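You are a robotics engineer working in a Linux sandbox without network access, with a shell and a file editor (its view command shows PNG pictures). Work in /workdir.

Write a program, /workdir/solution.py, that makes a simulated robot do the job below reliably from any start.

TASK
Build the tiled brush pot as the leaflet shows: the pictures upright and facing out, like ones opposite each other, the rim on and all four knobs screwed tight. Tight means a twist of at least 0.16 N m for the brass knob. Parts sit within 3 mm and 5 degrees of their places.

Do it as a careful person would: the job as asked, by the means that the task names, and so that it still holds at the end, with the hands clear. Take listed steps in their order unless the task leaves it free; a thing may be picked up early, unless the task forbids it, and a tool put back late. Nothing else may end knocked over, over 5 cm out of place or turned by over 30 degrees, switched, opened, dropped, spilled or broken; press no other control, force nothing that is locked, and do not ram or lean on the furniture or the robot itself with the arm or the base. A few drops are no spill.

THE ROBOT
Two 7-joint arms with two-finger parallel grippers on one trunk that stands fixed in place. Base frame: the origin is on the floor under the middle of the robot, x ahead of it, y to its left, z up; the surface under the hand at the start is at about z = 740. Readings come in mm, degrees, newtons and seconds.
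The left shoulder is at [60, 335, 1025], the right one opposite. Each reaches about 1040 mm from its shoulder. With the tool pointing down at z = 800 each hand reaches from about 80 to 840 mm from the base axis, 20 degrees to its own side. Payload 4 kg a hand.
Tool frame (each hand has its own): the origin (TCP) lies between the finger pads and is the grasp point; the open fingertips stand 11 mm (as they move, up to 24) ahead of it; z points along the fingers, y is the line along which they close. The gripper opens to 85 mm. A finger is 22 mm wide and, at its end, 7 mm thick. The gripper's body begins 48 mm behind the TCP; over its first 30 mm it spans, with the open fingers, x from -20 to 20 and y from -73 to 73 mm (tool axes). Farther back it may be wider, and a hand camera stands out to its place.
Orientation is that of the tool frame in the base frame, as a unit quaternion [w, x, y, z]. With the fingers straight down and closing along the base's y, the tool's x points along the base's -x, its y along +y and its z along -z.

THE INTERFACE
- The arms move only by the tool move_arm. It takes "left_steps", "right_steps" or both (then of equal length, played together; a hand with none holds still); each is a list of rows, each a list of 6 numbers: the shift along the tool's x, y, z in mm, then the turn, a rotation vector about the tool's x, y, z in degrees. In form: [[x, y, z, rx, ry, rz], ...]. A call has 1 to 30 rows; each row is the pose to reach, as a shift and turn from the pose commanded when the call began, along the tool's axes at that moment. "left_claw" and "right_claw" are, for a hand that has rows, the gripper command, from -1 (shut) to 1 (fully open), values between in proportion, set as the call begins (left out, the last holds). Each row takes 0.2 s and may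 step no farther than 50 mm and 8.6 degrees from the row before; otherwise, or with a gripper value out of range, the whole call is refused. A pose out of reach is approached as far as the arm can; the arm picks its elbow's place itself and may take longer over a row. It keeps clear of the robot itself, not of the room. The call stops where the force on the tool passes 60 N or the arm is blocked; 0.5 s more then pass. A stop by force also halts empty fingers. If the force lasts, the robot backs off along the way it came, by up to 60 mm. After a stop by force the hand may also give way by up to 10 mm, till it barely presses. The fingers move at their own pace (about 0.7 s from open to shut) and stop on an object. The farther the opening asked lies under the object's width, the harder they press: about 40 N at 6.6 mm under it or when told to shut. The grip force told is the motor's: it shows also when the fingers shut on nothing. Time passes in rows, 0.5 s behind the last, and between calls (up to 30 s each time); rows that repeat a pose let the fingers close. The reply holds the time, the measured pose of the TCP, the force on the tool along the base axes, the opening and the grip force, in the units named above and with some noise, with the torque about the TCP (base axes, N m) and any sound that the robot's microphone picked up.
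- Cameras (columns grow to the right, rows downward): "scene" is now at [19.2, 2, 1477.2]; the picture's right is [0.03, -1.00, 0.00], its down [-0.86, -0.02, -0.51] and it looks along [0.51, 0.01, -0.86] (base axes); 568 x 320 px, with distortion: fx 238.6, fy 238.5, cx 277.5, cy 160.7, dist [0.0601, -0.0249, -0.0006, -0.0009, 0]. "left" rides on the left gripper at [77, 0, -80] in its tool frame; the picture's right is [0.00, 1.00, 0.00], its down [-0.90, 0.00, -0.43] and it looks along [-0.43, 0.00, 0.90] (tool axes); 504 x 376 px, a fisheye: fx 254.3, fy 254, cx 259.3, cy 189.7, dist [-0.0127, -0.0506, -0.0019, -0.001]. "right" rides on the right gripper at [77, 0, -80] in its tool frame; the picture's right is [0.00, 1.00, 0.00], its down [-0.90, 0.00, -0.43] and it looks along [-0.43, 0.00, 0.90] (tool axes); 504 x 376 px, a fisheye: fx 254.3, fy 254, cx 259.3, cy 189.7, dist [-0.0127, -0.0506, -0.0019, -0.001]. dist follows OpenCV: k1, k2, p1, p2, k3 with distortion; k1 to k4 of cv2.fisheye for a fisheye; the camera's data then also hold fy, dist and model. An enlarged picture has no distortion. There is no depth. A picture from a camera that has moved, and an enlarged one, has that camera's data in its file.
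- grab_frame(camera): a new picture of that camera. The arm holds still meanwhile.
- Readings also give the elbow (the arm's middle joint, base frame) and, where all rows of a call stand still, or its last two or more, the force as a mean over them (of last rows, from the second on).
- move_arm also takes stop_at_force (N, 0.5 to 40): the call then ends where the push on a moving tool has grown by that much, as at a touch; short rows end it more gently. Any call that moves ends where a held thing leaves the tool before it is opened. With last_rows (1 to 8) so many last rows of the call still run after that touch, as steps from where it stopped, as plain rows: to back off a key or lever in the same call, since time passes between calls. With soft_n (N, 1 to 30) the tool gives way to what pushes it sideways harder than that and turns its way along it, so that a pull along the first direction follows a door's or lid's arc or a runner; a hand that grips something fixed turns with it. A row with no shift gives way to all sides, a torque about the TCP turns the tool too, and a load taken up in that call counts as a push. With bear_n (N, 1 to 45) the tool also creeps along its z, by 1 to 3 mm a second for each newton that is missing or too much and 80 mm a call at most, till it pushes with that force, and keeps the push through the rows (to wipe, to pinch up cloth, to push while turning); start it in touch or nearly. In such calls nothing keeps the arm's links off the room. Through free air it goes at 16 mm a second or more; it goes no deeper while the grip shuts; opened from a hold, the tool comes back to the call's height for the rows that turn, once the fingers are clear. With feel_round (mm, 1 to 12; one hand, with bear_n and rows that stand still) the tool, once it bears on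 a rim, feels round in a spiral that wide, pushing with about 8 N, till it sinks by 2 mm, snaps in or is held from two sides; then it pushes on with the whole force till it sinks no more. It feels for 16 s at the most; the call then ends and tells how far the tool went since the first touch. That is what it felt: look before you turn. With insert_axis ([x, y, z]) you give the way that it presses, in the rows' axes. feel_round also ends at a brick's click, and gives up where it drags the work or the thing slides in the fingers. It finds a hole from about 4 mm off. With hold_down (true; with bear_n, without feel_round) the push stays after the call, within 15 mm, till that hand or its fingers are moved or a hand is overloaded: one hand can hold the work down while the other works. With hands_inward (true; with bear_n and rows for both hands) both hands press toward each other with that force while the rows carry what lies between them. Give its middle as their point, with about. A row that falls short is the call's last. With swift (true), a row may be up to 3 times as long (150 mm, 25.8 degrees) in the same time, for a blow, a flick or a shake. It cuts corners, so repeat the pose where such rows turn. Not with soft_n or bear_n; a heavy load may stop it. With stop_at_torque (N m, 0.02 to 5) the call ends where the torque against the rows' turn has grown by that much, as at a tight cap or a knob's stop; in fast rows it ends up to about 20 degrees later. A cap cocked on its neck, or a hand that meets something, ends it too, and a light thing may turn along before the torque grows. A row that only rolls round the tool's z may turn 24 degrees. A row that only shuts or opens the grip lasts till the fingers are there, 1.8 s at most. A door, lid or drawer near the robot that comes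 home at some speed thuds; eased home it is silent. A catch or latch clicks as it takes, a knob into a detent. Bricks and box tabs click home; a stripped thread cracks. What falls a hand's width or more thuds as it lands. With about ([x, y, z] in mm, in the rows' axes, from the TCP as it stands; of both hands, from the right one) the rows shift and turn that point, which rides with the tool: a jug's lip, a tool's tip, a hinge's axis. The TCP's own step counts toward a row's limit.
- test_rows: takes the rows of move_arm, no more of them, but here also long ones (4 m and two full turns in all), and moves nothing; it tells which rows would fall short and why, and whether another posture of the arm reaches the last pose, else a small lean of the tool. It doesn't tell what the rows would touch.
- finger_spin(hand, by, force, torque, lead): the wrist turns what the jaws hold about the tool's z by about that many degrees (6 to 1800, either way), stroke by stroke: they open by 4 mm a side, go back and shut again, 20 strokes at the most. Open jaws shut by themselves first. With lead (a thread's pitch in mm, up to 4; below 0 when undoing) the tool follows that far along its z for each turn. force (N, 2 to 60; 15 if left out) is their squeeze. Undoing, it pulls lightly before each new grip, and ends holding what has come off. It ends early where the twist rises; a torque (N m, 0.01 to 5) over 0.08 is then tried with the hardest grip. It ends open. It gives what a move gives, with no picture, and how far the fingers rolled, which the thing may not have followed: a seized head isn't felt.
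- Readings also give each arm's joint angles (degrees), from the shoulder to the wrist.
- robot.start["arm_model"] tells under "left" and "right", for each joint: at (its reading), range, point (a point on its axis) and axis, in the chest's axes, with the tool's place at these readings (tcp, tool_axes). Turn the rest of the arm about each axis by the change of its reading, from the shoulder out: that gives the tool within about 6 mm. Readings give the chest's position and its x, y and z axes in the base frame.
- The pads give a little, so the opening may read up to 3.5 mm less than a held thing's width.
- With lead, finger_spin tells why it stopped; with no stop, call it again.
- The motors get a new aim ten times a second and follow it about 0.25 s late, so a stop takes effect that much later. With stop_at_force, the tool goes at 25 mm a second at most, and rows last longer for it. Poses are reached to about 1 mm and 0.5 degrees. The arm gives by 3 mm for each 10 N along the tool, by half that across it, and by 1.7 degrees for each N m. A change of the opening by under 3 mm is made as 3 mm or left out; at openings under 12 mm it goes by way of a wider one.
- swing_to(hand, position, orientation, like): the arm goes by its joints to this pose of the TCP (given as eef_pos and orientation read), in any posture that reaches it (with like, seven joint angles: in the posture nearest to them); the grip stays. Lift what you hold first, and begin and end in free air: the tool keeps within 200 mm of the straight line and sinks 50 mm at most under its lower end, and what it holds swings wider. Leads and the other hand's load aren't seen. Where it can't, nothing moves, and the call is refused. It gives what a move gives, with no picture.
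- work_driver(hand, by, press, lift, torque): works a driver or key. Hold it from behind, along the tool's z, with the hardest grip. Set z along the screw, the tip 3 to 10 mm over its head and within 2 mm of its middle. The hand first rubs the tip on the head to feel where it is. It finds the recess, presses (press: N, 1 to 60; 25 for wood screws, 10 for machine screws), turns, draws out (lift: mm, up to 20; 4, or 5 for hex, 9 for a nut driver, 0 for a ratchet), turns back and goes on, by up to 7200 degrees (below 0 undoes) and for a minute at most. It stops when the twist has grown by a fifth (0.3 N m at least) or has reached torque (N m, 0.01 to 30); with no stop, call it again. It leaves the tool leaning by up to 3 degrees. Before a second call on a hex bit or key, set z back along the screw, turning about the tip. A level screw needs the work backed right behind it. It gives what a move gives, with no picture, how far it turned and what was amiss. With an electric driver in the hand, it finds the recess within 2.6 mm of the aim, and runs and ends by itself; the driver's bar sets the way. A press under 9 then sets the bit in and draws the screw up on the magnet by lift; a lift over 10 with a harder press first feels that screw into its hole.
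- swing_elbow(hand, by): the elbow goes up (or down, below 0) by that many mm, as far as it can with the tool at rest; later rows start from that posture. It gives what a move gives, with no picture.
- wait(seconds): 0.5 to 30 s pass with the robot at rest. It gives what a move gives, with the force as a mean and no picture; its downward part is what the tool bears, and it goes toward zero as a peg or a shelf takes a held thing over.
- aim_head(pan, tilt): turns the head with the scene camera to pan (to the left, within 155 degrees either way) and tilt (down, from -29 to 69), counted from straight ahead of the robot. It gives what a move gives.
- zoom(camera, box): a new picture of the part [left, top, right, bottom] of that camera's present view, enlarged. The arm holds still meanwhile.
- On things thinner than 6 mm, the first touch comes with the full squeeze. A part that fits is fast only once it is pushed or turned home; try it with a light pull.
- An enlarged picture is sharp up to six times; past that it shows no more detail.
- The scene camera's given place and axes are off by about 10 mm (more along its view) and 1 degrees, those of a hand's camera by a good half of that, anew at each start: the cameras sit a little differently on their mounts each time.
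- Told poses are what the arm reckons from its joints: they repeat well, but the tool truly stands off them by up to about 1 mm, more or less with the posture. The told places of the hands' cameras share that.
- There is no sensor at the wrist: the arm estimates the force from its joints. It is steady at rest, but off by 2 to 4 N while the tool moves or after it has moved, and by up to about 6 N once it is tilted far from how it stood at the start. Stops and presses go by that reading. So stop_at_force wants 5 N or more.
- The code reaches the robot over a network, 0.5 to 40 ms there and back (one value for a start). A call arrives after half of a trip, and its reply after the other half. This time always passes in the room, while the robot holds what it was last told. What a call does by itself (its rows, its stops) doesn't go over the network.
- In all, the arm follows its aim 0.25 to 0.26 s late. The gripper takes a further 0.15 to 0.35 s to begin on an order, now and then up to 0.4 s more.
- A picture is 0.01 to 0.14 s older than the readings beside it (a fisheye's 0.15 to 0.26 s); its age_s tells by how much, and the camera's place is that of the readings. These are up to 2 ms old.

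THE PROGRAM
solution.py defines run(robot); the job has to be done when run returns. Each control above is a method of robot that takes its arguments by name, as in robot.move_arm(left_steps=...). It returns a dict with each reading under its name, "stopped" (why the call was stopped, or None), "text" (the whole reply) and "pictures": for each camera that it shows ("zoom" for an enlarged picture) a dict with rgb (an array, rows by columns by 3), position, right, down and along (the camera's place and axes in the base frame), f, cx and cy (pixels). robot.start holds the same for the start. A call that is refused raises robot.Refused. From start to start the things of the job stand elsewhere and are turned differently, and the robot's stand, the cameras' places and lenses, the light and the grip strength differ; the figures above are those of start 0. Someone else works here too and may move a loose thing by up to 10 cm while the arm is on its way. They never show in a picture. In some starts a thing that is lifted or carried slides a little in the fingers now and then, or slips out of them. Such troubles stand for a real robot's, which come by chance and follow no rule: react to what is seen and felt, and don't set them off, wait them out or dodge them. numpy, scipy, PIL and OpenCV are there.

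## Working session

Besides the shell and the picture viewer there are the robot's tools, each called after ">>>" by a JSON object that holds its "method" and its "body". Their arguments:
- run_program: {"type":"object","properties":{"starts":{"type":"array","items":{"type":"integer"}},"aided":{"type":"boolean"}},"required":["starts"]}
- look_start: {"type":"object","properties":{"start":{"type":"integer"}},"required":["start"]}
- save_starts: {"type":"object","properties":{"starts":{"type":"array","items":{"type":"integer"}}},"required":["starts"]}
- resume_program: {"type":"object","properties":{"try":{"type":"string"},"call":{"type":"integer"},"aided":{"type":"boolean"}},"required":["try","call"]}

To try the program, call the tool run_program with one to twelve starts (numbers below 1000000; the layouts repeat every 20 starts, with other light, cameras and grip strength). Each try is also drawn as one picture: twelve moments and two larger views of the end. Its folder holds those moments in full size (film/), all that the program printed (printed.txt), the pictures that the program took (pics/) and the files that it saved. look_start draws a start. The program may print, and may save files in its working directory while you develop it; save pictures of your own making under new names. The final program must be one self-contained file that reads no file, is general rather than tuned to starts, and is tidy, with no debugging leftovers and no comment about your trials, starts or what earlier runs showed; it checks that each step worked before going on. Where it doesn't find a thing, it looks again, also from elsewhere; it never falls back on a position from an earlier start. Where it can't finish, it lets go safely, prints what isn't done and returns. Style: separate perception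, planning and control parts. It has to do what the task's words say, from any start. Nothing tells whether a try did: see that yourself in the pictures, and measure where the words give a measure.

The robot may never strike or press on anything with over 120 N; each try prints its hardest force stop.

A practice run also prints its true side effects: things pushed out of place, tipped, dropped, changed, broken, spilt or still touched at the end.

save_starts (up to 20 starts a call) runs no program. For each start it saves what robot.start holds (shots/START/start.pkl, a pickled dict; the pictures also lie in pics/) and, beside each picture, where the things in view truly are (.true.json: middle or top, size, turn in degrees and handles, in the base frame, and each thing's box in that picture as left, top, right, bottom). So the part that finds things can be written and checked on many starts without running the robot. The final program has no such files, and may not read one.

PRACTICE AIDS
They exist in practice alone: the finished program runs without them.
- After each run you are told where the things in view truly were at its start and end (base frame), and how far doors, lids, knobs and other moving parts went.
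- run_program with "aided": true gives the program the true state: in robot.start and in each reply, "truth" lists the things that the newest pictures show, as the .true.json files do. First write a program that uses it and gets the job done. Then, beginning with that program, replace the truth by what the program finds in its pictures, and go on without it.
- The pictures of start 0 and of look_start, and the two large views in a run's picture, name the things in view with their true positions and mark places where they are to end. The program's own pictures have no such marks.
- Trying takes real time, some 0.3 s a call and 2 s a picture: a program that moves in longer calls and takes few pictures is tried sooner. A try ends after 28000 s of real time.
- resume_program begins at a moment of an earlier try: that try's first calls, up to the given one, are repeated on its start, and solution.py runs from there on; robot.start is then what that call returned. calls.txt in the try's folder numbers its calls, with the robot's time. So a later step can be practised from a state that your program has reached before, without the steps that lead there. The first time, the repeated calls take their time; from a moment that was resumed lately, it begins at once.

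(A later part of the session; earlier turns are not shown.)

```bash
cd /workdir && cat src/regrip.py; cat dev.py; cat build.py; cat src/debug.py
```

```text
# ======================================================================================
# Planning, 2: standing up a part that has fallen
# ======================================================================================

MOST_TILT = 62.0  # of the tool
FINGER_ROOM = 10.0  # how much wider than the part the fingers open
APPROACH = 45.0
LAID_DOWN = 8.0  # the cost of leaving a part lying, to be stood up with another grip
GRAZING = 20.0  # the cost of a grip that has no room to spare
TABLE_SPOTS = list(itertools.product(range(430, 721, 58), range(-425, 401, 55)))

# Patches that the pads can take: a frame whose y axis is the closing line, the width, and half sizes along x and z
PATCHES = {
    'post': [(upright(0, 0, z, yaw), 24.0, 12, 15) for z in (18, 52, 87) for yaw in (0, 90)],
    'tile': [(upright(x, 0, z), 7.0, 14, 14) for x, z in itertools.product((-23, 0, 23), (14, 50, 84)) if x or z != 50]
    + [(upright(0, 0, z, 90), 74.5, 3.5, 12) for z in (20, 50, 80)],
    'rim': [(upright(0, 0, 0, side) @ pose((0, 47.5, 6)), 25.0, 15, 6) for side in range(0, 360, 90)],
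    'knob': [(upright(0, 0, 8.7, yaw), 21.2, 2.9, 4.6) for yaw in range(0, 180, 30)]
    + [(pose((0, 0, 9.5), turn([90, 0, 0])), 19.0, 2.5, 2.5)],
}
LYING_TURNS = {'post': range(0, 360, 90), 'tile': range(0, 360, 90), 'rim': (), 'knob': range(0, 360, 30)}
HARMLESS_DROP = {'post': 0.0, 'tile': 0.0, 'rim': 0.0, 'knob': 2.5}


@dataclass
class Regrip:
    hand: str
    width: float
    grasp: np.ndarray
    rest: np.ndarray = None


def on_table(part, rotation):
    """The part's pose, turned that way, with its middle over the origin and its lowest point on the table."""
    turned = part.at(pose(rotation=rotation))
    lowest = transform(turned.pose, part.shape.points)[:, 2].min()
    return pose((*-turned.middle[:2], TABLE_Z - lowest), rotation)


def resting_ways(part):
    """(Cost, pose) for standing upright, for lying with the top towards -x and for standing on the head."""
    lying = [(LAID_DOWN, turn([0, 0, -90]) @ turn([90, 0, 0]) @ turn(UP * yaw)) for yaw in LYING_TURNS[part.kind]]
    ways = [(0.0, np.eye(3)), *lying, (2 * LAID_DOWN, turn([180, 0, 0]))]
    return [(cost, on_table(part, rotation)) for cost, rotation in ways]


def headroom(tool, width):
    """How far the gripper stays over the table, with more to spare the farther back it is."""
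    body = gripper_shape(width).skin
    spare = 0.1 * np.maximum(fingertip_reach(width) - 12 - body[:, 2], 0)
    return float(np.min(transform(tool, body)[:, 2] - spare)) - TABLE_Z


def slanting_grasps(part):
    """(Cost, width, tool pose in the part's frame) for grips that suit the part as it lies and some way to rest it."""
    offsets = np.array(list(itertools.product(range(-12, 13, 2), [0], range(-7, 19))), float)
    ways = resting_ways(part)
    for (frame, width, half_x, half_z), angle, roll in itertools.product(PATCHES[part.kind], range(0, 360, 15), (0, 180)):
        tip = fingertip_reach(width)
        aimed = backed(frame @ pose(rotation=turn([0, angle, 0]) @ turn(UP * roll)), tip)
        pick = part.pose @ aimed
        if tool_tilt(pick) > MOST_TILT:
            continue
        grid = list(itertools.product(np.linspace(-half_x, half_x, 9), [0], np.linspace(-half_z, half_z, 9)))
        patch = transform(inverse(aimed) @ frame, grid) - offsets[:, None]
        areas = 4 * half_x * half_z * np.mean((np.abs(patch[..., 0]) < 11) & (patch[..., 2] < tip), axis=1)
        areas[headroom(pick, width) + offsets @ pick[2, :3] < 1] = 0
        lever = np.linalg.norm(transform(part.pose, frame[:3, 3]) - part.middle)
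        for _, rest in ways:
            put = rest @ aimed
            if tool_tilt(put) <= MOST_TILT:
                usable = areas * (headroom(put, width) + offsets @ put[2, :3] > 1 - HARMLESS_DROP[part.kind])
                merit = usable - 0.3 * np.linalg.norm(offsets, axis=1)
                for best in {np.argmax(merit * (offsets[:, 2] <= depth)) for depth in (np.inf, -1, -7)}:
                    if usable[best] > 15:
                        cost = 40 / usable[best] + lever / 60 + (tool_tilt(pick) / 50) ** 2
                        yield cost, width, aimed @ pose(offsets[best])
                if usable.max() > 15:
                    break


def tightness(tool, width, solids):
    """How tight it is for the opened gripper on its way down and along its fingers to a pose.

    The last stretch is made by feel, so there it may graze something if there is no other way.
    """
    body, ready = gripper_body(min(width + FINGER_ROOM, 85)), backed(tool, APPROACH)
    near = min(room(backed(tool, back), body, solids) for back in (0, 15, 30))
    if near < -2:
        return np.inf
    far = min(room(raised(ready, up), body, solids) for up in (0, 35, 70, 110))
    return np.inf if far < 3 else (max(0, 20 - min(near, far)) / 10) ** 2 + GRAZING * (near < 1.5)


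def free_spots(others):
    """(Cost, place) for the spots on the table that have room round them."""
    solids = Solids(others)
    gaps = [solids.clearance(np.array([(x, y, TABLE_Z + 5)]), 130) for x, y in TABLE_SPOTS]
    return [(((130 - gap) / 40) ** 2, np.array([x, y, TABLE_Z])) for (x, y), gap in zip(TABLE_SPOTS, gaps) if gap > 40]


def next_grip_cost(hand, part, width, solids):
    """How hard it will be to stand up a lying part, for which the tool has to lean over it from its top."""
    if not 45 < tilt_of(part.pose) < 135:
        return 0.0
    tool = backed(tool_pose(part.middle, bearing(part.pose[:3, 2]), 45), fingertip_reach(width))
    return strain(hand, tool) + tightness(tool, width, solids)


def plan_rests(hand, tool, held, width, spots, solids):
    """Goes through (cost, pose) for putting down a part that is held at a pose, the best first."""
    grasp, options = inverse(held.pose), []
    for way_cost, way in resting_ways(held):
        tilt = tool_tilt(way @ grasp)
        if tilt > MOST_TILT + 4 or headroom(way @ grasp, width) < -0.5 - HARMLESS_DROP[held.kind]:
            continue
        for (cost, spot), yaw in itertools.product(spots, range(-45, 46, 30) if way_cost else range(0, 360, 30)):
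            rest = upright(*spot[:2], 0, bearing(spot - shoulder(hand)) + yaw) @ way
            cost += way_cost + (tilt / 50) ** 2 + flat_distance(rest, tool) / 400
            options.append((cost, rest))

    def further_cost(rest):
        put = rest @ grasp
        cost = strain(hand, put) + strain(hand, raised(put, 60)) + abs(winding(hand, put) - winding(hand, tool)) / 300
        if np.isinf(cost) or solids.clearance(held.at(rest).skin) < 15:
            return np.inf
        return cost + tightness(put, width, solids) + min(next_grip_cost(hand, held.at(rest), width, solids), GRAZING)

    return ranked(options, further_cost)


def plan_regrips(part, others, whim):
    """Goes through the ways to take a part from where it lies and put it down better, the best first."""
    spots, solids, itself = free_spots(others), Solids(others), Solids([part])
    options = []
    for (cost, width, grasp), hand in itertools.product(slanting_grasps(part), SIDES):
        pick = part.pose @ grasp
        cost += whim() + strain(hand, pick) + strain(hand, backed(pick, APPROACH))
        options.append((cost, Regrip(hand, width, grasp)))

    def further_cost(plan):
        pick = part.pose @ plan.grasp
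        cost = np.inf if tightness(pick, plan.width, itself) > GRAZING else tightness(pick, plan.width, solids)
        if np.isinf(cost):
            return cost
        rests = plan_rests(plan.hand, pick, part.at(inverse(plan.grasp)), plan.width, spots, solids)
        rest_cost, plan.rest = next(rests, (np.inf, None))
        return cost + rest_cost

    return (plan for _, plan in ranked(options, further_cost))


def rest_as_held(hand, part, spots):
    """Where to lower a part just as it is held, if there is no better way to put it down."""
    spot = min(spots, key=lambda option: option[0] + np.linalg.norm(option[1] - shoulder(hand)) / 100)[1]
    return shifted(on_table(part, part.pose[:3, :3]), (*spot[:2], 0))
import pickle,sys,time,json,os
for m in ('geometry','parts','edges','survey','strays','planning','regrip'):
    if os.path.exists(f'/workdir/src/{m}.py'): exec(compile(open(f'/workdir/src/{m}.py').read(),m,'exec'))
from dump import sheet
np.set_printoptions(precision=2,suppress=True,linewidth=160)
def mkview(s,err=np.eye(4)):
    p=s['pic']; R=np.c_[p['right'],p['down'],p['along']]; U,_,V=np.linalg.svd(R)
    return View(cv2.imdecode(p['png'],1).astype(np.float32),pose(p['position'],U@V)@err,p['f'],np.array([p['cx'],p['cy']]),[Part('gripper',s['tool'],gripper_shape(s['width']))])
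KIND={'pot base':'base','grooved post':'post','tall fish tile':'tile','tall flower tile':'tile','square rim':'rim','brass knob':'knob','peg stand':'stand','tile rack':'rack'}
def truth_parts(tr): return [Part(KIND[t['name']],upright(*t['centre'][:2],t['foot_top_z'][0],t['yaw'])) for t in tr if t['name'] in KIND]
def overlay(view,parts,others=(),sc=1):
    im=np.ascontiguousarray(cv2.resize(np.clip(view.image,0,255).astype(np.uint8),None,fx=sc,fy=sc,interpolation=cv2.INTER_CUBIC))
    e=read_edges(parts,[view],others,3.0)
    if e is None: return im
    tol=np.hypot(.25,.8*e.grain); o,c=e.nearest(np.zeros(len(tol)),1.5*tol); ok=(abs(o)<1.5*tol)&(c>.2)
    for u,k in zip((view.project(e.points)[0]+.5)*sc-.5,ok): cv2.circle(im,(int(u[0]*16),int(u[1]*16)),18,(0,255,0) if k else (255,0,255),-1,cv2.LINE_AA,4)
    return im
def moved(parts,m): return [p.at(m.motion@p.pose) for p in parts]
def load(s): return pickle.load(open(f'/workdir/runs/009_start{s}/shots.pkl','rb'))
def dbg(run):
    import glob
    return pickle.load(open(glob.glob(f'/workdir/runs/{run}/dbg.pkl')[0],'rb'))
def dview(D,i):
    s=D['views'][i]
    return View(cv2.imdecode(s['png'],1).astype(np.float32),s['camera'],s['focal'],s['centre'],[Part('gripper',s['tool'],gripper_shape(round(s['width'])))]+[Part(*l) for l in s['load']])
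def dfit(D,k):
    f=D['fits'][k]; return [Part(*p) for p in f['parts']],[dview(D,i) for i in f['views']],f['slack'],[Part(*p) for p in f['others']],f['frame']
import sys,os
mods=['head','geometry','parts','edges','survey','strays','planning','regrip','control','job']+sys.argv[1:]
open('/workdir/solution.py','w').write(''.join(open(f'/workdir/src/{m}.py').read() for m in mods if os.path.exists(f'/workdir/src/{m}.py')))


# ---- development only ----
import pickle, time, traceback, sys
np.set_printoptions(precision=1, suppress=True, linewidth=200)
LOG = open('log.txt', 'w'); STATE = dict(t=0, truth=[], views=[], fits=[], link=None, n=0)
KIND = {'pot base': 'base', 'grooved post': 'post', 'tall fish tile': 'tile', 'tall flower tile': 'tile', 'square rim': 'rim', 'brass knob': 'knob', 'peg stand': 'stand', 'tile rack': 'rack'}
import warnings
def log(*a): print(f"[{STATE['n']}|{STATE['t']:.0f}]", *a, file=LOG, flush=True)
_print = print
def print(*a, **k):
    if 'file' not in k and sys.exc_info()[0] and not issubclass(sys.exc_info()[0], Mishap): log(traceback.format_exc())
    if 'file' not in k: log('PRINT', *a); a = (f"[{STATE['n']}|{STATE['t']:.0f}]",) + a
    _print(*a, **k)
def near(r, p):
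    ts = [t for t in r.get('truth') or [] if KIND.get(t['name']) in ('post', 'tile', 'rim', 'knob') and np.linalg.norm(t['centre'][:2] - p[:2]) < (55 if 'rim' in t['name'] else 14) and abs(t['centre'][2] - p[2]) < 70]
    t = min(ts, key=lambda t: np.linalg.norm(t['centre'] - p)) if ts else None
    base = [b['yaw'] for b in r.get('truth') or [] if b['name'] == 'pot base']
    return f"| {KIND[t['name']]} {t['centre'] - p} z{t['foot_top_z'][0]:.0f} y{t['yaw']:.0f} t{t['tilt']} base{base}" if t else ''
_call = Link.call
def call(self, name, **k):
    r = _call(self, name, **k); STATE['n'] += 1
    STATE['t'] = self.readings['t']
    if r.get('truth'): STATE['truth'] = r['truth']
    extra = [l[:170] for l in r['text'].split('\n') if not l.startswith(('t:', 'left_', 'right_', 'chest', 'head ', 'left joints', 'right joints', 'truth')) and 'times; it has' not in l and 'changed by as much' not in l]
    hand = k.get('hand') or ('left' if 'left_steps' in k else 'right' if 'right_steps' in k else None)
    if hand and 'left_eef_pos' in r:
        g = lambda n: np.array(r[f'{hand}_{n}'])
        log('     ', name[:6], hand[0], len(k.get(hand + '_steps', [])), {a: b for a, b in k.items() if 'steps' not in a and a not in ('hand', 'like', 'position', 'orientation')}, g('eef_pos'), 'F', g('force'), 'w', g('grip_width'), 'g', g('grip_force').round(), 'j', g('joint angles').astype(int), 'Mz', g('moment')[2], 'STOP' if r['stopped'] else '', near(r, g('eef_pos')))
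    if extra: log('   !', name, extra)
    return r
Link.call = call
_snap = Arm.snap
def snap(self, box, occ):
    v = _snap(self, box, occ); v.id = len(STATE['views'])
    STATE['views'].append(dict(png=cv2.imencode('.jpg', v.image.astype(np.uint8), [cv2.IMWRITE_JPEG_QUALITY, 97, cv2.IMWRITE_JPEG_SAMPLING_FACTOR, cv2.IMWRITE_JPEG_SAMPLING_FACTOR_444])[1], camera=v.camera, focal=v.focal, centre=v.centre, tool=self.pose, hand=self.hand, width=self.opening,
        load=[(p.kind, p.pose) for p in occ[1:]], truth=STATE['truth'], n=STATE['n'], t=STATE['t'], ref=v if v.id < 20 else None))
    return v
Arm.snap = snap
_match = match
def vid(v): return v.id if hasattr(v, 'id') else next((i for i, s in enumerate(STATE['views']) if s['ref'] and s['ref'].image is v.image), -1)
def match(parts, views, slack, others=(), frame=None, **k):
    m = _match(parts, views, slack, others, frame, **k)
    p = parts[0]; q = p.at(m.motion @ p.pose); note = ''
    ts = [t for t in STATE['truth'] if KIND.get(t['name']) == p.kind]
    if ts and len(views) == 1:
        t = min(ts, key=lambda t: np.linalg.norm(t['centre'] - q.middle)); note = f"vs truth {q.middle - t['centre']} yaw {wrap(yaw_of(q.pose) - t['yaw']):.1f}"
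    who = sys._getframe(1).f_code.co_name; who = {'match_near_first': sys._getframe(2).f_code.co_name, '<genexpr>': sys._getframe(3).f_code.co_name + '/' + sys._getframe(4).f_code.co_name, 'fitted': sys._getframe(2).f_code.co_name}.get(who, who)
    log(f"  fit#{len(STATE['fits'])} {who} {p.kind}x{len(parts)} v{vid(views[0])}x{len(views)} s{m.support:.2f} d{q.middle - p.middle} r{turn_vector(m.motion)}", note)
    STATE['fits'].append(dict(who=who, parts=[(a.kind, a.pose.copy()) for a in parts], views=[vid(v) for v in views], slack=slack, others=[(a.kind, a.pose.copy()) for a in others if a.kind in SHAPES], frame=frame, motion=m.motion, support=m.support))
    return m
def traced(cls, name, show=lambda *a: ''):
    f = getattr(cls, name); static = isinstance(cls.__dict__[name], staticmethod)
    def g(*a, **k):
        log('>', name, show(*a)); r = f(*a, **k); log('<', name, r if isinstance(r, (bool, np.bool_)) else ''); return r
    setattr(cls, name, staticmethod(g) if static else g)
for n in ('take_stock', 'calibrate', 'inspect'): traced(Bench, n)
traced(Bench, 'search', lambda s, k, v: (k, s.missing(k)))
show = lambda p: f"{p.kind} {p.picture} {p.middle} tilt {tilt_of(p.pose):.0f}"
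traced(Bench, 'examine', lambda s, p: show(p))
traced(Builder, 'set_right', lambda s, p: show(p))
traced(Builder, 'put_down')
_rec = recognise
def recognise(g, v, o):
    p = _rec(g, v, o); ts = [t for t in STATE['truth'] if KIND.get(t['name']) == g.kind]
    t = min(ts, key=lambda t: np.linalg.norm(t['centre'] - (p or g).middle)) if ts else None
    log('REC', show(p) if p else None, [x.id for x in v], '| truth', t and (t['name'], t['centre'], t['tilt'], t['yaw'])); return p
traced(Builder, 'do_step', lambda s, *a: a)
traced(Builder, 'pick', lambda s, t: (t.hand, t.part.kind, t.part.pose[:3, 3], t.place, 'tilt', round(tilt_of(t.grasp @ pose(rotation=POINT_DOWN)))))
traced(Builder, 'mount')
traced(Builder, 'screw', lambda s, p: (p, s.knobs[p]))
_lower = Builder.lower
def lower(arm, seat, nudges):
    r = _lower(arm, seat, nudges); log('GAP', arm.load.kind, r, round(arm.carried()[0].pose[2, 3] - seat[2, 3], 1), len(nudges)); return r
Builder.lower = staticmethod(lower)
_home = Arm.home_in
def home_in(self, goal, point):
    _home(self, goal, point); log('   homed', transform(self.pose, point) - transform(goal, point), 'ang', turn_vector(self.pose @ inverse(goal)))
Arm.home_in = home_in
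_run = run
def run(robot):
    STATE['truth'] = robot.start.get('truth') or []
    try: _run(robot)
    except Exception: log(traceback.format_exc()); _print(traceback.format_exc()[-900:])
    for v in STATE['views']:
        r = v.pop('ref')
        if r: v['camera'] = r.camera
    pickle.dump(dict(views=STATE['views'], fits=STATE['fits']), open('dbg.pkl', 'wb'))
    _print('end t', STATE['t'], 'calls', STATE['n'], 'pictures', len(STATE['views']), 'cpu', round(time.process_time()), 'MB', __import__('resource').getrusage(0).ru_maxrss // 1000)
_linit = Link.__init__
def linit(self, robot):
    _linit(self, robot)
    self.readings = dict(self.readings); self.readings['pictures'] = {h: self.readings['pictures'].get(h) or robot.grab_frame(camera=h)['pictures'][h] for h in SIDES}
Link.__init__ = linit
```

```bash
cd /workdir && cat src/geometry.py src/parts.py; ls runs/054_start94; cat runs/054_start94/printed.txt
```

```text
import contextlib
import functools
import heapq
import itertools
from dataclasses import dataclass, replace

import cv2
import numpy as np
from scipy import ndimage
from scipy.optimize import least_squares
from scipy.spatial.transform import Rotation

# ======================================================================================
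# Geometry: poses are 4 x 4 matrices in the base frame, in millimetres and degrees
# ======================================================================================

TABLE_Z = 740.0
UP = np.array([0.0, 0.0, 1.0])
POINT_DOWN = np.diag([-1.0, 1.0, -1.0])


def pose(position=(0.0, 0.0, 0.0), rotation=None):
    result = np.eye(4)
    result[:3, 3] = position
    if rotation is not None:
        result[:3, :3] = rotation
    return result


def turn(vector):
    return cv2.Rodrigues(np.radians(np.asarray(vector, float)))[0]


def turn_vector(rotation):
    return Rotation.from_matrix(rotation[:3, :3]).as_rotvec(degrees=True)


def upright(x, y, z, yaw=0.0):
    return pose((x, y, z), turn([0, 0, yaw]))


def tool_pose(position, yaw, lean=0.0):
    """A tool that points down; a positive lean swings its tip towards its camera's side."""
    return pose(position, turn([0, 0, yaw]) @ POINT_DOWN @ turn([0, lean, 0]))


def inverse(T):
    return np.linalg.inv(T)


def transform(T, points):
    return np.asarray(points, float) @ T[:3, :3].T + T[:3, 3]


def shifted(T, offset):
    return pose(T[:3, 3] + offset, T[:3, :3])


def raised(T, height):
    return shifted(T, UP * height)


def backed(T, distance):
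    return T @ pose((0, 0, -distance))


def at_height(T, z):
    return raised(T, z - T[2, 3])


def wrap(angle, period=360.0):
    return (angle + period / 2) % period - period / 2


def bearing(vector):
    return float(np.degrees(np.arctan2(vector[1], vector[0])))


def yaw_of(rotation):
    """The part of a rotation that is about the vertical."""
    return bearing((rotation[0, 0] + rotation[1, 1], rotation[1, 0] - rotation[0, 1]))


def tool_yaw(T):
    return yaw_of(T[:3, :3] @ POINT_DOWN)


def tilt_of(T):
    return float(np.degrees(np.arccos(np.clip(T[2, 2], -1, 1))))


def tool_tilt(T):
    return 180 - tilt_of(T)


def difference(a, b):
    """The distance and the angle between two poses."""
    off = inverse(a) @ b
    return float(np.linalg.norm(off[:3, 3])), float(np.linalg.norm(turn_vector(off)))


def flat_distance(a, b):
    return float(np.linalg.norm(a[:2, 3] - b[:2, 3]))


def unit(vectors):
    return vectors / (np.linalg.norm(vectors, axis=-1, keepdims=True) + 1e-12)


# ======================================================================================
# Parts: what the kit, its holders and the gripper look like
# ======================================================================================

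PITCH = 45.0  # from the middle of the pot to a rod, along either axis
CORNERS = [(-PITCH, -PITCH), (PITCH, -PITCH), (PITCH, PITCH), (-PITCH, PITCH)]
PLATE_TOP = 16.4
SOCKET_FLOOR = 12.0
ROD_TIP = 139.0
POST_HEIGHT = 105.0
TILE_HEIGHT = 99.0
RIM_HEIGHT = 12.0
RIM_SEAT = SOCKET_FLOOR + POST_HEIGHT
KNOB_SINK = 4.0  # how far a knob drops over a rod before its thread takes
HOLDER_TOP = 12.0
HOLDER_PLACES = (-93.0, -31.0, 31.0, 93.0)


@dataclass
class Shape:
    """Points along a body's edges, to match with pictures, and boxes that fill the body."""
    points: np.ndarray
    tangents: np.ndarray
    faces: np.ndarray  # the normals on both sides of each point
    sharp: np.ndarray  # sharp edges show even where they are not on the outline
    boxes: np.ndarray  # lowest and highest corner of each box

    def skin(self):
        return skin(self.boxes)

    @classmethod
    def build(cls, edges, boxes, spacing, fewest=1):
        rows = []
        for start, end, one, other, sharp in edges:
            start, end = np.array(start, float), np.array(end, float)
            count = max(fewest, round(np.linalg.norm(end - start) / spacing))
            for share in (np.arange(count) + 0.5) / count:
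                rows.append((start + share * (end - start), unit(end - start), (one, other), sharp))
        return cls(*(np.array(column) for column in zip(*rows)), np.array(boxes, float))


@dataclass(eq=False)
class Part:
    kind: str
    pose: np.ndarray
    shape: Shape = None
    picture: str = None

    def __post_init__(self):
        self.shape = self.shape or SHAPES[self.kind]

    def at(self, new_pose):
        return Part(self.kind, new_pose, self.shape, self.picture)

    @property
    def corners(self):
        return transform(self.pose, box_corners(self.shape.boxes).reshape(-1, 3))

    @property
    def skin(self):
        return transform(self.pose, self.shape.skin)

    @property
    def middle(self):
        return (self.corners.min(0) + self.corners.max(0)) / 2


def box(half_x, half_y, bottom, top, x=0.0, y=0.0):
    return [(x - half_x, y - half_y, bottom), (x + half_x, y + half_y, top)]


def box_corners(boxes):
    return np.array([list(itertools.product(*zip(*one))) for one in boxes])


def skin(boxes):
    """Points spread over the faces of boxes, more closely on small ones."""
    points = []
    for low, high in boxes:
        spacing = np.clip(np.min(high - low) / 2, 6, 24)
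        lines = [np.linspace(a, b, int(np.ceil((b - a) / spacing)) + 1) for a, b in zip(low, high)]
        grid = np.array(list(itertools.product(*lines)))
        points.append(grid[np.any((grid == low) | (grid == high), axis=1)])
    return np.concatenate(points)


def rectangle(half_x, half_y, x=0.0, y=0.0):
    return np.array([(-half_x, -half_y), (half_x, -half_y), (half_x, half_y), (-half_x, half_y)]) + (x, y)


def polygon(radius, sides, x=0.0, y=0.0):
    angles = (np.arange(sides) + 0.5) * 2 * np.pi / sides
    return radius * np.c_[np.cos(angles), np.sin(angles)] + (x, y)


def prism_edges(outline, bottom, top):
    """Edges of an upright prism; the outline runs anticlockwise, or clockwise round a hole."""
    following = np.roll(outline, -1, 0)
    sides = unit(following - outline)
    outward = np.c_[sides[:, 1], -sides[:, 0], np.zeros(len(sides))]
    edges = []
    for i, (a, b) in enumerate(zip(outline, following)):
        edges.append(((*a, top), (*b, top), outward[i], UP, True))
        edges.append(((*a, bottom), (*b, bottom), outward[i], -UP, True))
        bend = np.cross(outward[i - 1], outward[i])[2]
        if bend > 0:
            edges.append(((*a, bottom), (*a, top), outward[i - 1], outward[i], bend > 0.7))
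    return edges


def hole_edges(outline, top):
    return [edge for edge in prism_edges(outline[::-1], top - 1, top) if edge[0][2] == top]


def lathe_edges(profile, sides, x=0.0, y=0.0):
    """Edges of a round body, from the radii and heights of its side; only its top ring is sharp."""
    rings = [np.c_[polygon(radius, sides, x, y), np.full(sides, z)] for radius, z in profile]
    normals = [unit(np.cross(np.roll(low, -1, 0) - low, high - low)) for low, high in zip(rings, rings[1:])]
    normals.append(np.tile(UP, (sides, 1)))
    edges = []
    for level, (low, high) in enumerate(zip(rings, rings[1:])):
        for i in range(sides):
            edges.append((low[i], high[i], normals[level][i - 1], normals[level][i], False))
            edges.append((high[i - 1], high[i], normals[level][i - 1], normals[level + 1][i - 1],
                          high is rings[-1] and profile[-1][0] > 1))
    return edges


def base_shape():
    edges = prism_edges(rectangle(64.4, 64.4), 0, PLATE_TOP)
    boxes = [box(64.4, 64.4, 0, PLATE_TOP)]
    for x, y in CORNERS:
        edges += hole_edges(rectangle(12.65, 12.65, x, y), PLATE_TOP)
        edges += lathe_edges([(2.85, ROD_TIP - depth) for depth in range(11, 0, -2)] + [(2, ROD_TIP)], 20, x, y)
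        boxes.append(box(2.1, 2.1, PLATE_TOP, ROD_TIP, x, y))
    return Shape.build(edges, boxes, 4.0)


def post_shape():
    """The grooves are in the +x and +y faces and widen at the top."""
    side, floor = 11.9, 7.0

    def outline(lip):
        return np.array([(-side, -side), (side, -side), (side, -lip), (floor, -lip), (floor, lip), (side, lip),
                         (side, side), (lip, side), (lip, floor), (-lip, floor), (-lip, side), (-side, side)])

    edges = [edge for edge in prism_edges(outline(4.4), 0, POST_HEIGHT) if edge[0][2] == 0]
    edges += [edge for edge in prism_edges(outline(5.4), 0, POST_HEIGHT) if edge[0][2] > 0]
    edges += hole_edges(polygon(3.7, 12), POST_HEIGHT)
    boxes = [[(x0, y0, 0), (x1, y1, POST_HEIGHT)] for x0, y0, x1, y1 in
             [(-side, -side, floor, floor), (-side, -side, side, -5), (-side, -side, -5, side), (5, 5, side, side)]]
    return Shape.build(edges, boxes, 4.0, fewest=3)


def notch_shape():
    """The outline of the +x groove in the top of a post."""
    outline = [(11, -5.4), (7, -5.4), (7, 5.4), (11, 5.4)]
    edges = [((*a, POST_HEIGHT), (*b, POST_HEIGHT), UP, UP, True) for a, b in zip(outline, outline[1:])]
    return Shape.build(edges, np.zeros((0, 2, 3)), 0.7)


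def post_ends_shape():
    """The lips of the grooves at both ends of a post, which tell its top from its foot."""
    edges = []
    for side, (z, inward, lip) in itertools.product((-1, 1), ((0, 1, 4.4), (POST_HEIGHT, -1, 5.5))):
        wall = (0, -side, 0)
        edges.append(((11.9, side * lip, z), (11.9, side * (lip + 4.4) / 2, z + 2 * inward), (1, 0, 0), wall, True))
        edges.append(((7.6, side * lip, z), (11.9, side * lip, z), -inward * UP, wall, True))
    edges += [(*(np.take(vector, (1, 0, 2)) for vector in edge[:4]), True) for edge in edges]
    return Shape.build(edges, post_shape().boxes, 0.4)


def tile_shape():
    """The picture is on the -y face."""
    edges = prism_edges(rectangle(37.25, 3.45), 0.2, TILE_HEIGHT - 0.5)
    return Shape.build(edges, [box(37.25, 3.45, 0, TILE_HEIGHT - 0.5)], 5.0, fewest=12)


def rim_shape():
    edges = prism_edges(rectangle(60, 60), 0, RIM_HEIGHT) + prism_edges(rectangle(35, 35)[::-1], 0, RIM_HEIGHT)
    for x, y in CORNERS:
        edges += hole_edges(polygon(3.8, 12, x, y), RIM_HEIGHT)
    boxes = [box(60, 12.5, 0, RIM_HEIGHT, y=side) for side in (-47.5, 47.5)]
    boxes += [box(12.5, 60, 0, RIM_HEIGHT, x=side) for side in (-47.5, 47.5)]
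    return Shape.build(edges, boxes, 4.0)


def knob_shape():
    """A narrow foot, a twelve-sided collar and a dome."""
    dome = [(10.3, 13.3), (8.5, 16.4), (6.35, 17.9), (3.2, 19.0), (0.3, 19.4)]
    edges = prism_edges(polygon(11.0, 12), 4.15, 13.3) + lathe_edges(dome, 24)
    underside = prism_edges(polygon(7.0, 24), 0, 4.15) + prism_edges(polygon(3.3, 16)[::-1], 0, 1)
    edges += [edge for edge in underside if edge[0][2] == 0]
    boxes = [box(10, 4.3, 4.2, 13.3), box(4.3, 10, 4.2, 13.3), box(7.4, 7.4, 4.2, 14), box(5, 5, 0, 17), box(3, 3, 0, 18.5)]
    return Shape.build(edges, boxes, 1.2)


def plain_shape(half_x, half_y, height, spacing):
    return Shape.build(prism_edges(rectangle(half_x, half_y), 0, height), [box(half_x, half_y, 0, height)], spacing, 2)


def holder_shape(half_width, fixture):
    edges = prism_edges(rectangle(half_width, 125), 0, HOLDER_TOP)
    boxes = [box(half_width, 125, 0, HOLDER_TOP)] + [box(*fixture, y=y) for y in HOLDER_PLACES]
    return Shape.build(edges, boxes, 5.0)


def leaflet_shape():
    """A tent card that rises at 60 degrees from a foot line along y."""
    levels = np.arange(0, 280, 20)
    return block_shape([box(160 - z / 1.75, 212, z, z + 20, x=157) for z in levels])


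def block_shape(boxes):
    """A body that only hides things or stands in the way."""
    return Shape(np.zeros((0, 3)), np.zeros((0, 3)), np.zeros((0, 2, 3)), np.zeros(0, bool), np.array(boxes, float))


SHAPES = {
    'base': base_shape(), 'post': post_shape(), 'tile': tile_shape(), 'rim': rim_shape(), 'knob': knob_shape(),
    'stand': holder_shape(35, (3, 3, HOLDER_TOP, 34)), 'rack': holder_shape(47.5, (30, 10, HOLDER_TOP, 38)),
    'leaflet': leaflet_shape(), 'notch': notch_shape(), 'post ends': post_ends_shape(),
}


def seats(kind, place):
    """The poses, in the frame of the pot's base, in which a part fills one of the four places."""
    quarter = upright(0, 0, 0, 90 * place)
    if kind == 'post':
        return [quarter @ upright(-PITCH, -PITCH, SOCKET_FLOOR)]
    if kind == 'tile':
        return [quarter @ upright(0, -PITCH, PLATE_TOP)]
    if kind == 'rim':
        return [upright(0, 0, RIM_SEAT, yaw) for yaw in range(0, 360, 90)]
    return [quarter @ upright(-PITCH, -PITCH, ROD_TIP - KNOB_SINK, yaw) for yaw in range(0, 360, 30)]


def seat_of(part, base):
    """The place in the pot that a part fills and its seat there, or None."""
    for place in range(4):
        for seat in seats(part.kind, place):
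            distance, angle = difference(base.pose @ seat, part.pose)
            if distance < 3.0 and (tilt_of(part.pose) < 10 if part.kind == 'knob' else angle < 5):
                return place, seat
    return None


def fingertip_reach(opening):
    """How far the fingertips stand ahead of the TCP; each finger swings on a link."""
    return float(np.sqrt(57.5 ** 2 - (opening / 2 - 5.7) ** 2) - 33.2)


def fingers_shape(opening):
    tip, half = fingertip_reach(opening), opening / 2
    pads = [box(11, 3.75, tip - 38, tip, y=side * (half + 3.75)) for side in (-1, 1)]
    backs = [box(13, 5, tip - 38, tip - 12, y=side * (half + 12)) for side in (-1, 1)]
    return block_shape(pads + backs)


@functools.lru_cache(maxsize=None)
def gripper_shape(opening):
    """Fingers, knuckles, body, cameras and wrist, in the tool frame."""
    knuckles = [box(19, 16, -48, fingertip_reach(opening) - 38, y=side * (opening / 2 + 17)) for side in (-1, 1)]
    body = [box(19, 72, -92, -48), box(39, 42, -150, -92), box(13, 17, -123, -84, x=-40),
            box(30, 18, -130, -76, x=70), box(22, 40, -168, -140, x=58), box(46, 46, -350, -150)]
    return block_shape([*fingers_shape(opening).boxes, *knuckles, *body])


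class Solids:
    """The boxes of several parts."""

    def __init__(self, parts):
        self.parts = parts
        rows = [(part.pose[:3, :3], transform(part.pose, one.mean(0)), (one[1] - one[0]) / 2)
                for part in parts for one in part.shape.boxes]
        self.axes = np.reshape([row[0] for row in rows], (-1, 3, 3))
        self.middles, self.halves = (np.reshape([row[k] for row in rows], (-1, 3)) for k in (1, 2))
        self.extents = np.einsum('nij,nj->ni', np.abs(self.axes), self.halves)

    def skin(self):
        return np.concatenate([part.skin for part in self.parts])

    def spikes(self):
        """Points along the rods and pegs, which are thin enough to pass between the points of a skin."""
        thin = np.all(self.halves[:, :2] < 3.1, axis=1) & (self.halves[:, 2] > 10)
        spans = self.axes[thin, :, 2] * self.halves[thin, 2:]
        return np.reshape(self.middles[thin] + np.linspace(-0.95, 0.95, 20)[:, None, None] * spans, (-1, 3))

    def near(self, points, distance):
        low, high = points.min(0) - distance, points.max(0) + distance
        return np.all((self.middles - self.extents < high) & (self.middles + self.extents > low), axis=1)

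    def clearance(self, points, enough=35.0):
        """From the points to the nearest box; below zero inside one."""
        near = self.near(points, enough) if len(points) else np.zeros(0, bool)
        if not near.any():
            return enough
        points = points[points[:, 2] < (self.middles + self.extents)[near, 2].max() + enough]
        outside = np.abs((points - self.middles[near, None]) @ self.axes[near]) - self.halves[near, None]
        distances = np.linalg.norm(np.maximum(outside, 0), axis=2) + np.minimum(outside.max(2), 0)
        return min(enough, float(distances.min()))

    def hide(self, points, eye, margin):
        """Whether a box, grown by the margin, lies between each point and the eye."""
        near = self.near(np.r_[points, [eye]], 1.0)
        start = (points - self.middles[near, None]) @ self.axes[near]
        ray = (eye - points) @ self.axes[near]
        ray[np.abs(ray) < 1e-9] = 1e-9
        halves = self.halves[near, None] + margin
        one, other = (-halves - start) / ray, (halves - start) / ray
        enter, leave = np.minimum(one, other).max(2), np.maximum(one, other).min(2)
        return ((enter < leave) & (leave > 0) & (leave < 1)).any(0)


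@functools.lru_cache(maxsize=None)
def gripper_body(opening):
    return Solids([Part('gripper', np.eye(4), gripper_shape(opening))])
calls.txt
film
film.png
pics
printed.txt
solution.py
Looking again: no knob can be brought to the pot.
Looking again: there is no clear way for the right arm.
Looking again: there is no clear way for the right arm.
Looking again: there is no clear way for the right arm.
Looking again: there is no clear way for the right arm.
Looking again: there is no clear way for the right arm.
Looking again: there is no clear way for the right arm.
Looking again: there is no clear way for the right arm.
Looking again: there is no clear way for the right arm.
Looking again: there is no clear way for the right arm.
Looking again: there is no clear way for the right arm.
Not done: 1 knob(s) not in place.
```

```bash
cd /workdir && sed -n '660,730p' runs/054_start94/calls.txt | cut -c1-260; ls runs/054_start94/pics | tail -20; ls runs/054_start94/film; ls shots | head -30
```

```text
660 1537.4 s move_arm
661 1538.8 s move_arm
662 1540.2 s move_arm
663 1541.2 s move_arm
664 1553.9 s finger_spin
665 1566.2 s finger_spin
666 1579.8 s finger_spin
667 1580.7 s move_arm
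668 1582.0 s move_arm
669 1583.8 s move_arm
670 1588.7 s move_arm
671 1590.7 s test_rows
672 1590.7 s test_rows
673 1590.8 s test_rows
674 1590.8 s test_rows
675 1591.1 s test_rows
676 1591.1 s test_rows
677 1591.1 s test_rows
678 1591.2 s test_rows
679 1594.5 s move_arm
680 1594.5 s zoom
681 1596.7 s move_arm
682 1596.7 s zoom
683 1599.2 s move_arm
684 1599.2 s zoom
685 1601.2 s move_arm
686 1601.2 s zoom
687 1604.6 s move_arm
688 1606.9 s move_arm
689 1606.9 s zoom
690 1609.1 s move_arm
691 1609.1 s zoom
692 1611.6 s move_arm
693 1611.6 s zoom
694 1613.5 s move_arm
695 1613.5 s zoom
696 1622.7 s move_arm
697 1625.0 s test_rows
698 1625.0 s test_rows
699 1625.1 s test_rows
700 1625.1 s test_rows
701 1625.1 s test_rows
702 1626.2 s move_arm
703 1630.9 s move_arm
704 1635.2 s move_arm
705 1635.2 s zoom
706 1635.9 s move_arm
707 1638.0 s move_arm
708 1639.2 s move_arm
709 1640.8 s move_arm
710 1640.9 s zoom
711 1641.1 s test_rows
712 1641.8 s zoom
713 1642.0 s test_rows
714 1642.8 s zoom
715 1643.1 s test_rows
716 1643.8 s zoom
717 1644.1 s test_rows
718 1644.8 s zoom
719 1645.1 s test_rows
720 1645.8 s zoom
721 1646.1 s test_rows
722 1646.8 s zoom
723 1647.1 s test_rows
724 1647.9 s zoom
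725 1648.1 s test_rows
726 1648.9 s zoom
727 1649.1 s test_rows
728 1649.9 s zoom
729 1650.1 s test_rows
730 1650.9 s zoom
776_zoom.json
776_zoom.png
778_zoom.json
778_zoom.png
780_zoom.json
780_zoom.png
782_zoom.json
782_zoom.png
784_zoom.json
784_zoom.png
786_zoom.json
786_zoom.png
788_zoom.json
788_zoom.png
790_zoom.json
790_zoom.png
792_zoom.json
792_zoom.png
794_zoom.json
794_zoom.png
00_0s.png
01_50s.png
02_93s.png
03_152s.png
04_245s.png
05_379s.png
06_523s.png
07_727s.png
08_904s.png
09_1136s.png
10_1333s.png
11_1651s.png
0
1
10
11
12
13
14
15
16
17
18
19
2
3
4
5
6
7
8
9
```

View /workdir/runs/054_start94/film.png

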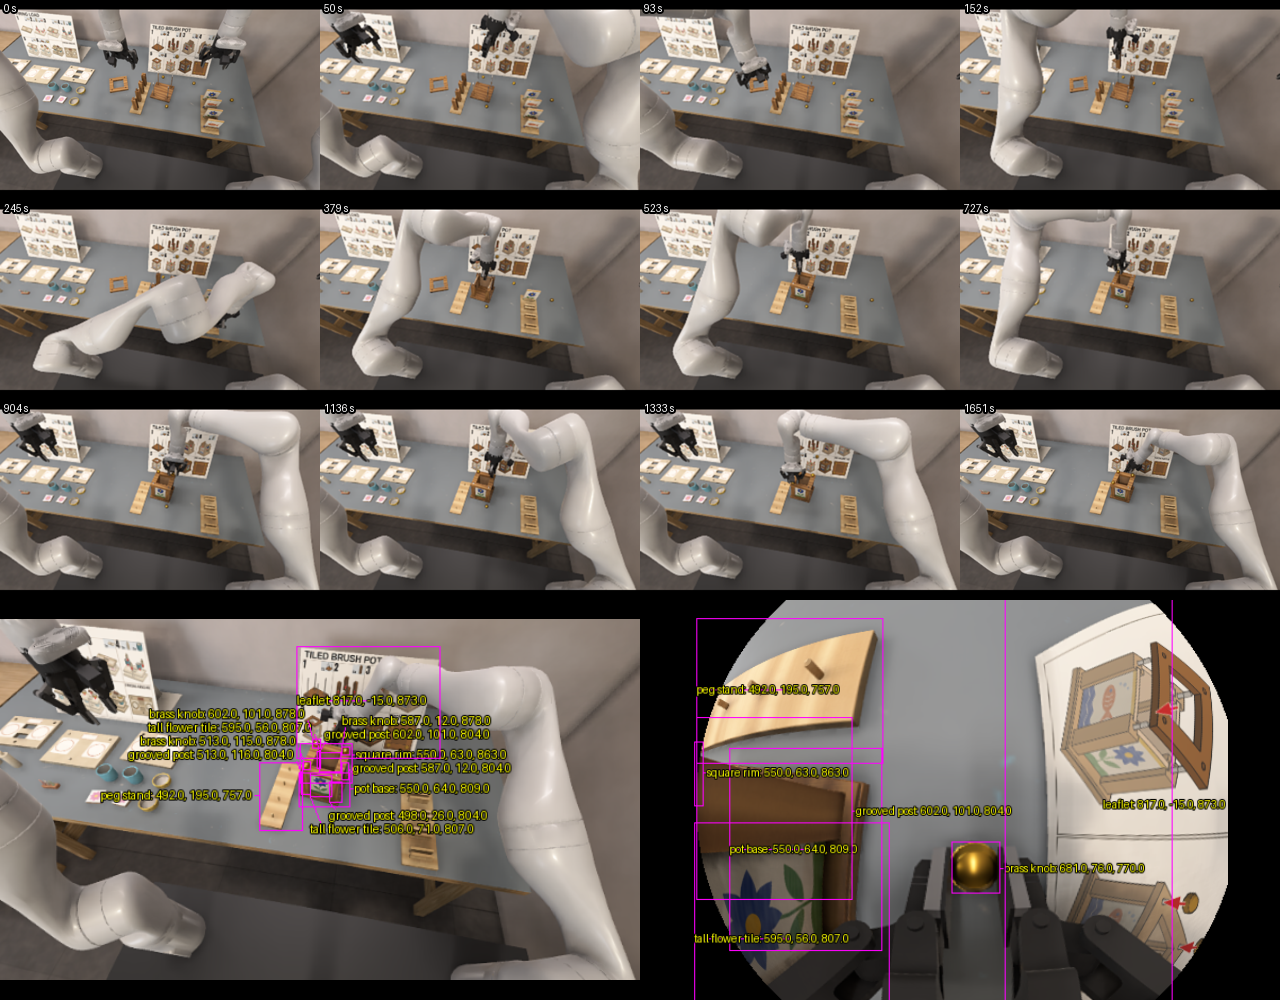

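```bash
cd /workdir && ls runs/054_start94/pics | wc -l; ls runs/054_start94/pics | tail -60 | grep json | head -40 | tr '\n' ' '; cat runs/054_start94/pics/794_zoom.json; echo; cat shots/14/pics/000_scene.true.json | head -c 3500; grep -n "take_leaflet" -A32 src/survey.py | head -70
```

```text
248
616_zoom.json 621_zoom.json 625_zoom.json 626_zoom.json 634_zoom.json 635_zoom.json 675_zoom.json 676_zoom.json 703_zoom.json 704_zoom.json 744_zoom.json 746_zoom.json 748_zoom.json 750_zoom.json 753_zoom.json 755_zoom.json 757_zoom.json 759_zoom.json 769_zoom.json 774_zoom.json 776_zoom.json 778_zoom.json 780_zoom.json 782_zoom.json 784_zoom.json 786_zoom.json 788_zoom.json 790_zoom.json 792_zoom.json 794_zoom.json {"position": [681.3, 95.3, 897.9], "right": [1.0, -0.0037, -0.0015], "down": [-0.0039, -0.9981, -0.0617], "along": [-0.0012, 0.0617, -0.9981], "f": 1292.4, "cx": 228.5, "cy": -57.8, "age_s": 0.221}
{"time_s": 0.0, "things": [{"name": "pot base", "centre": [551.0, 63.0, 809.0], "size": [130.0, 130.0, 139.0], "yaw": -99.0, "tilt": 0, "foot_top_z": [740.0, 879.0], "box": [239, 125, 274, 171]}, {"name": "grooved post", "centre": [399.0, 201.0, 804.0], "size": [24.0, 24.0, 105.0], "yaw": -94.0, "tilt": 0, "foot_top_z": [752.0, 857.0], "box": [208, 172, 223, 193]}, {"name": "tall fish tile", "centre": [347.0, -231.0, 802.0], "size": [75.0, 7.0, 99.0], "yaw": -90.0, "tilt": 0, "foot_top_z": [752.0, 851.0], "box": [327, 184, 355, 200]}, {"name": "grooved post", "centre": [460.0, 197.0, 804.0], "size": [24.0, 24.0, 105.0], "yaw": -4.0, "tilt": 0, "foot_top_z": [752.0, 857.0], "box": [212, 157, 225, 178]}, {"name": "tall flower tile", "centre": [409.0, -231.0, 802.0], "size": [75.0, 7.0, 99.0], "yaw": -90.0, "tilt": 0, "foot_top_z": [752.0, 851.0], "box": [325, 168, 351, 185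]}, {"name": "grooved post", "centre": [522.0, 193.0, 804.0], "size": [24.0, 24.0, 105.0], "yaw": -94.0, "tilt": 0, "foot_top_z": [752.0, 857.0], "box": [215, 143, 228, 165]}, {"name": "tall fish tile", "centre": [471.0, -231.0, 802.0], "size": [75.0, 7.0, 99.0], "yaw": -90.0, "tilt": 0, "foot_top_z": [752.0, 851.0], "box": [321, 154, 347, 171]}, {"name": "grooved post", "centre": [584.0, 189.0, 804.0], "size": [24.0, 24.0, 105.0], "yaw": 176.0, "tilt": 0, "foot_top_z": [752.0, 857.0], "box": [218, 131, 230, 152]}, {"name": "tall flower tile", "centre": [533.0, -231.0, 802.0], "size": [75.0, 7.0, 99.0], "yaw": -90.0, "tilt": 0, "foot_top_z": [752.0, 851.0], "box": [320, 141, 344, 157]}, {"name": "square rim", "centre": [569.0, 370.0, 746.0], "size": [120.0, 120.0, 12.0], "yaw": -68.0, "tilt": 0, "foot_top_z": [740.0, 752.0], "box": [165, 140, 201, 172]}, {"name": "brass knob", "centre": [681.0, 77.0, 749.0], "size": [22.0, 22.0, 19.0], "yaw": 159.0, "tilt": 0, "foot_top_z": [740.0, 759.0], "box": [252, 130, 257, 135]}, {"name": "brass knob", "centre": [558.0, -373.0, 749.0], "size": [22.0, 22.0, 19.0], "yaw": -168.0, "tilt": 0, "foot_top_z": [740.0, 759.0], "box": [358, 149, 364, 154]}, {"name": "brass knob", "centre": [446.0, 22.0, 749.0], "size": [22.0, 22.0, 19.0], "yaw": 93.0, "tilt": 0, "foot_top_z": [740.0, 759.0], "box": [264, 175, 270, 180]}, {"name": "brass knob", "centre": [658.0, -139.0, 749.0], "size": [22.0, 22.0, 19.0], "yaw": -175.0, "tilt": 0, "foot_top_z": [740.0, 759.0]}, {"name": "peg stand", "centre": [491.0, 195.0, 757.0], "size": [70.0, 250.0, 34.0], "yaw": -94.0, "tilt": 0, "foot_top_z": [740.0, 774.0], "box": [209, 144, 237, 200]}, {"name": "tile rack", "centre": [440.0, -231.0, 759.0], "size": [95.0, 250.0, 38.0], "yaw": -90.0, "tilt": 0, "foot_top_z":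 [740.0, 778.0], "box": [315, 151, 352, 208]}]}89:    def take_leaflet(self):
90-        """The tent card, by the long bright foot that it turns to the robot."""
91-        def pattern(x, y):
92-            span = np.abs(y) < 210
93-            beside = (np.abs(y) > 214) & (np.abs(y) < 240) & (x > 0) & (x < 30)
94-            return span & (x > 0) & (x < 30), (span & (x < -4) & (x > -24)) | beside
95-
96-        score, place = self.best_place(self.paper, pattern, 244, np.arange(-30, 31, 2))
97-        return self.rub_out(Part('leaflet', place), 8) if score > 0.5 else None
98-
99-    def without(self, parts):
100-        for part in parts:
101-            self.rub_out(part, 5)
102-        return self
103-
104-    def rub_out(self, part, margin):
105-        low, high = part.shape.boxes[:, 0].min(0) - margin, part.shape.boxes[:, 1].max(0) + margin
106-        cells = transform(inverse(part.pose), np.dstack([MAP_X, MAP_Y, np.full(MAP_X.shape, TABLE_Z + 8)]))
107-        covered = np.all((cells > low) & (cells < high), axis=2)
108-        self.wood[covered] = self.paper[covered] = 0
109-        return part
110-
111-
112-def picture_on(tile, views, others):
113-    """Which picture the views show on the tile's -y face: a red fish, a blue flower or none."""
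114-    x, z = np.meshgrid(np.linspace(-26, 26, 27), np.linspace(48, 84, 19))
115-    points = transform(tile.pose, np.dstack([x, np.full(x.shape, -3.6), z]))
116-    colours = []
117-    for view in views:
118-        if unit(view.eye - tile.middle) @ tile.pose[:3, 1] < -0.12:
119-            colours.append(view.sample(points).reshape(-1, 3)[view.shows(points.reshape(-1, 3), others)])
120-    if sum(map(len, colours)) < 200:
121-        return None
```

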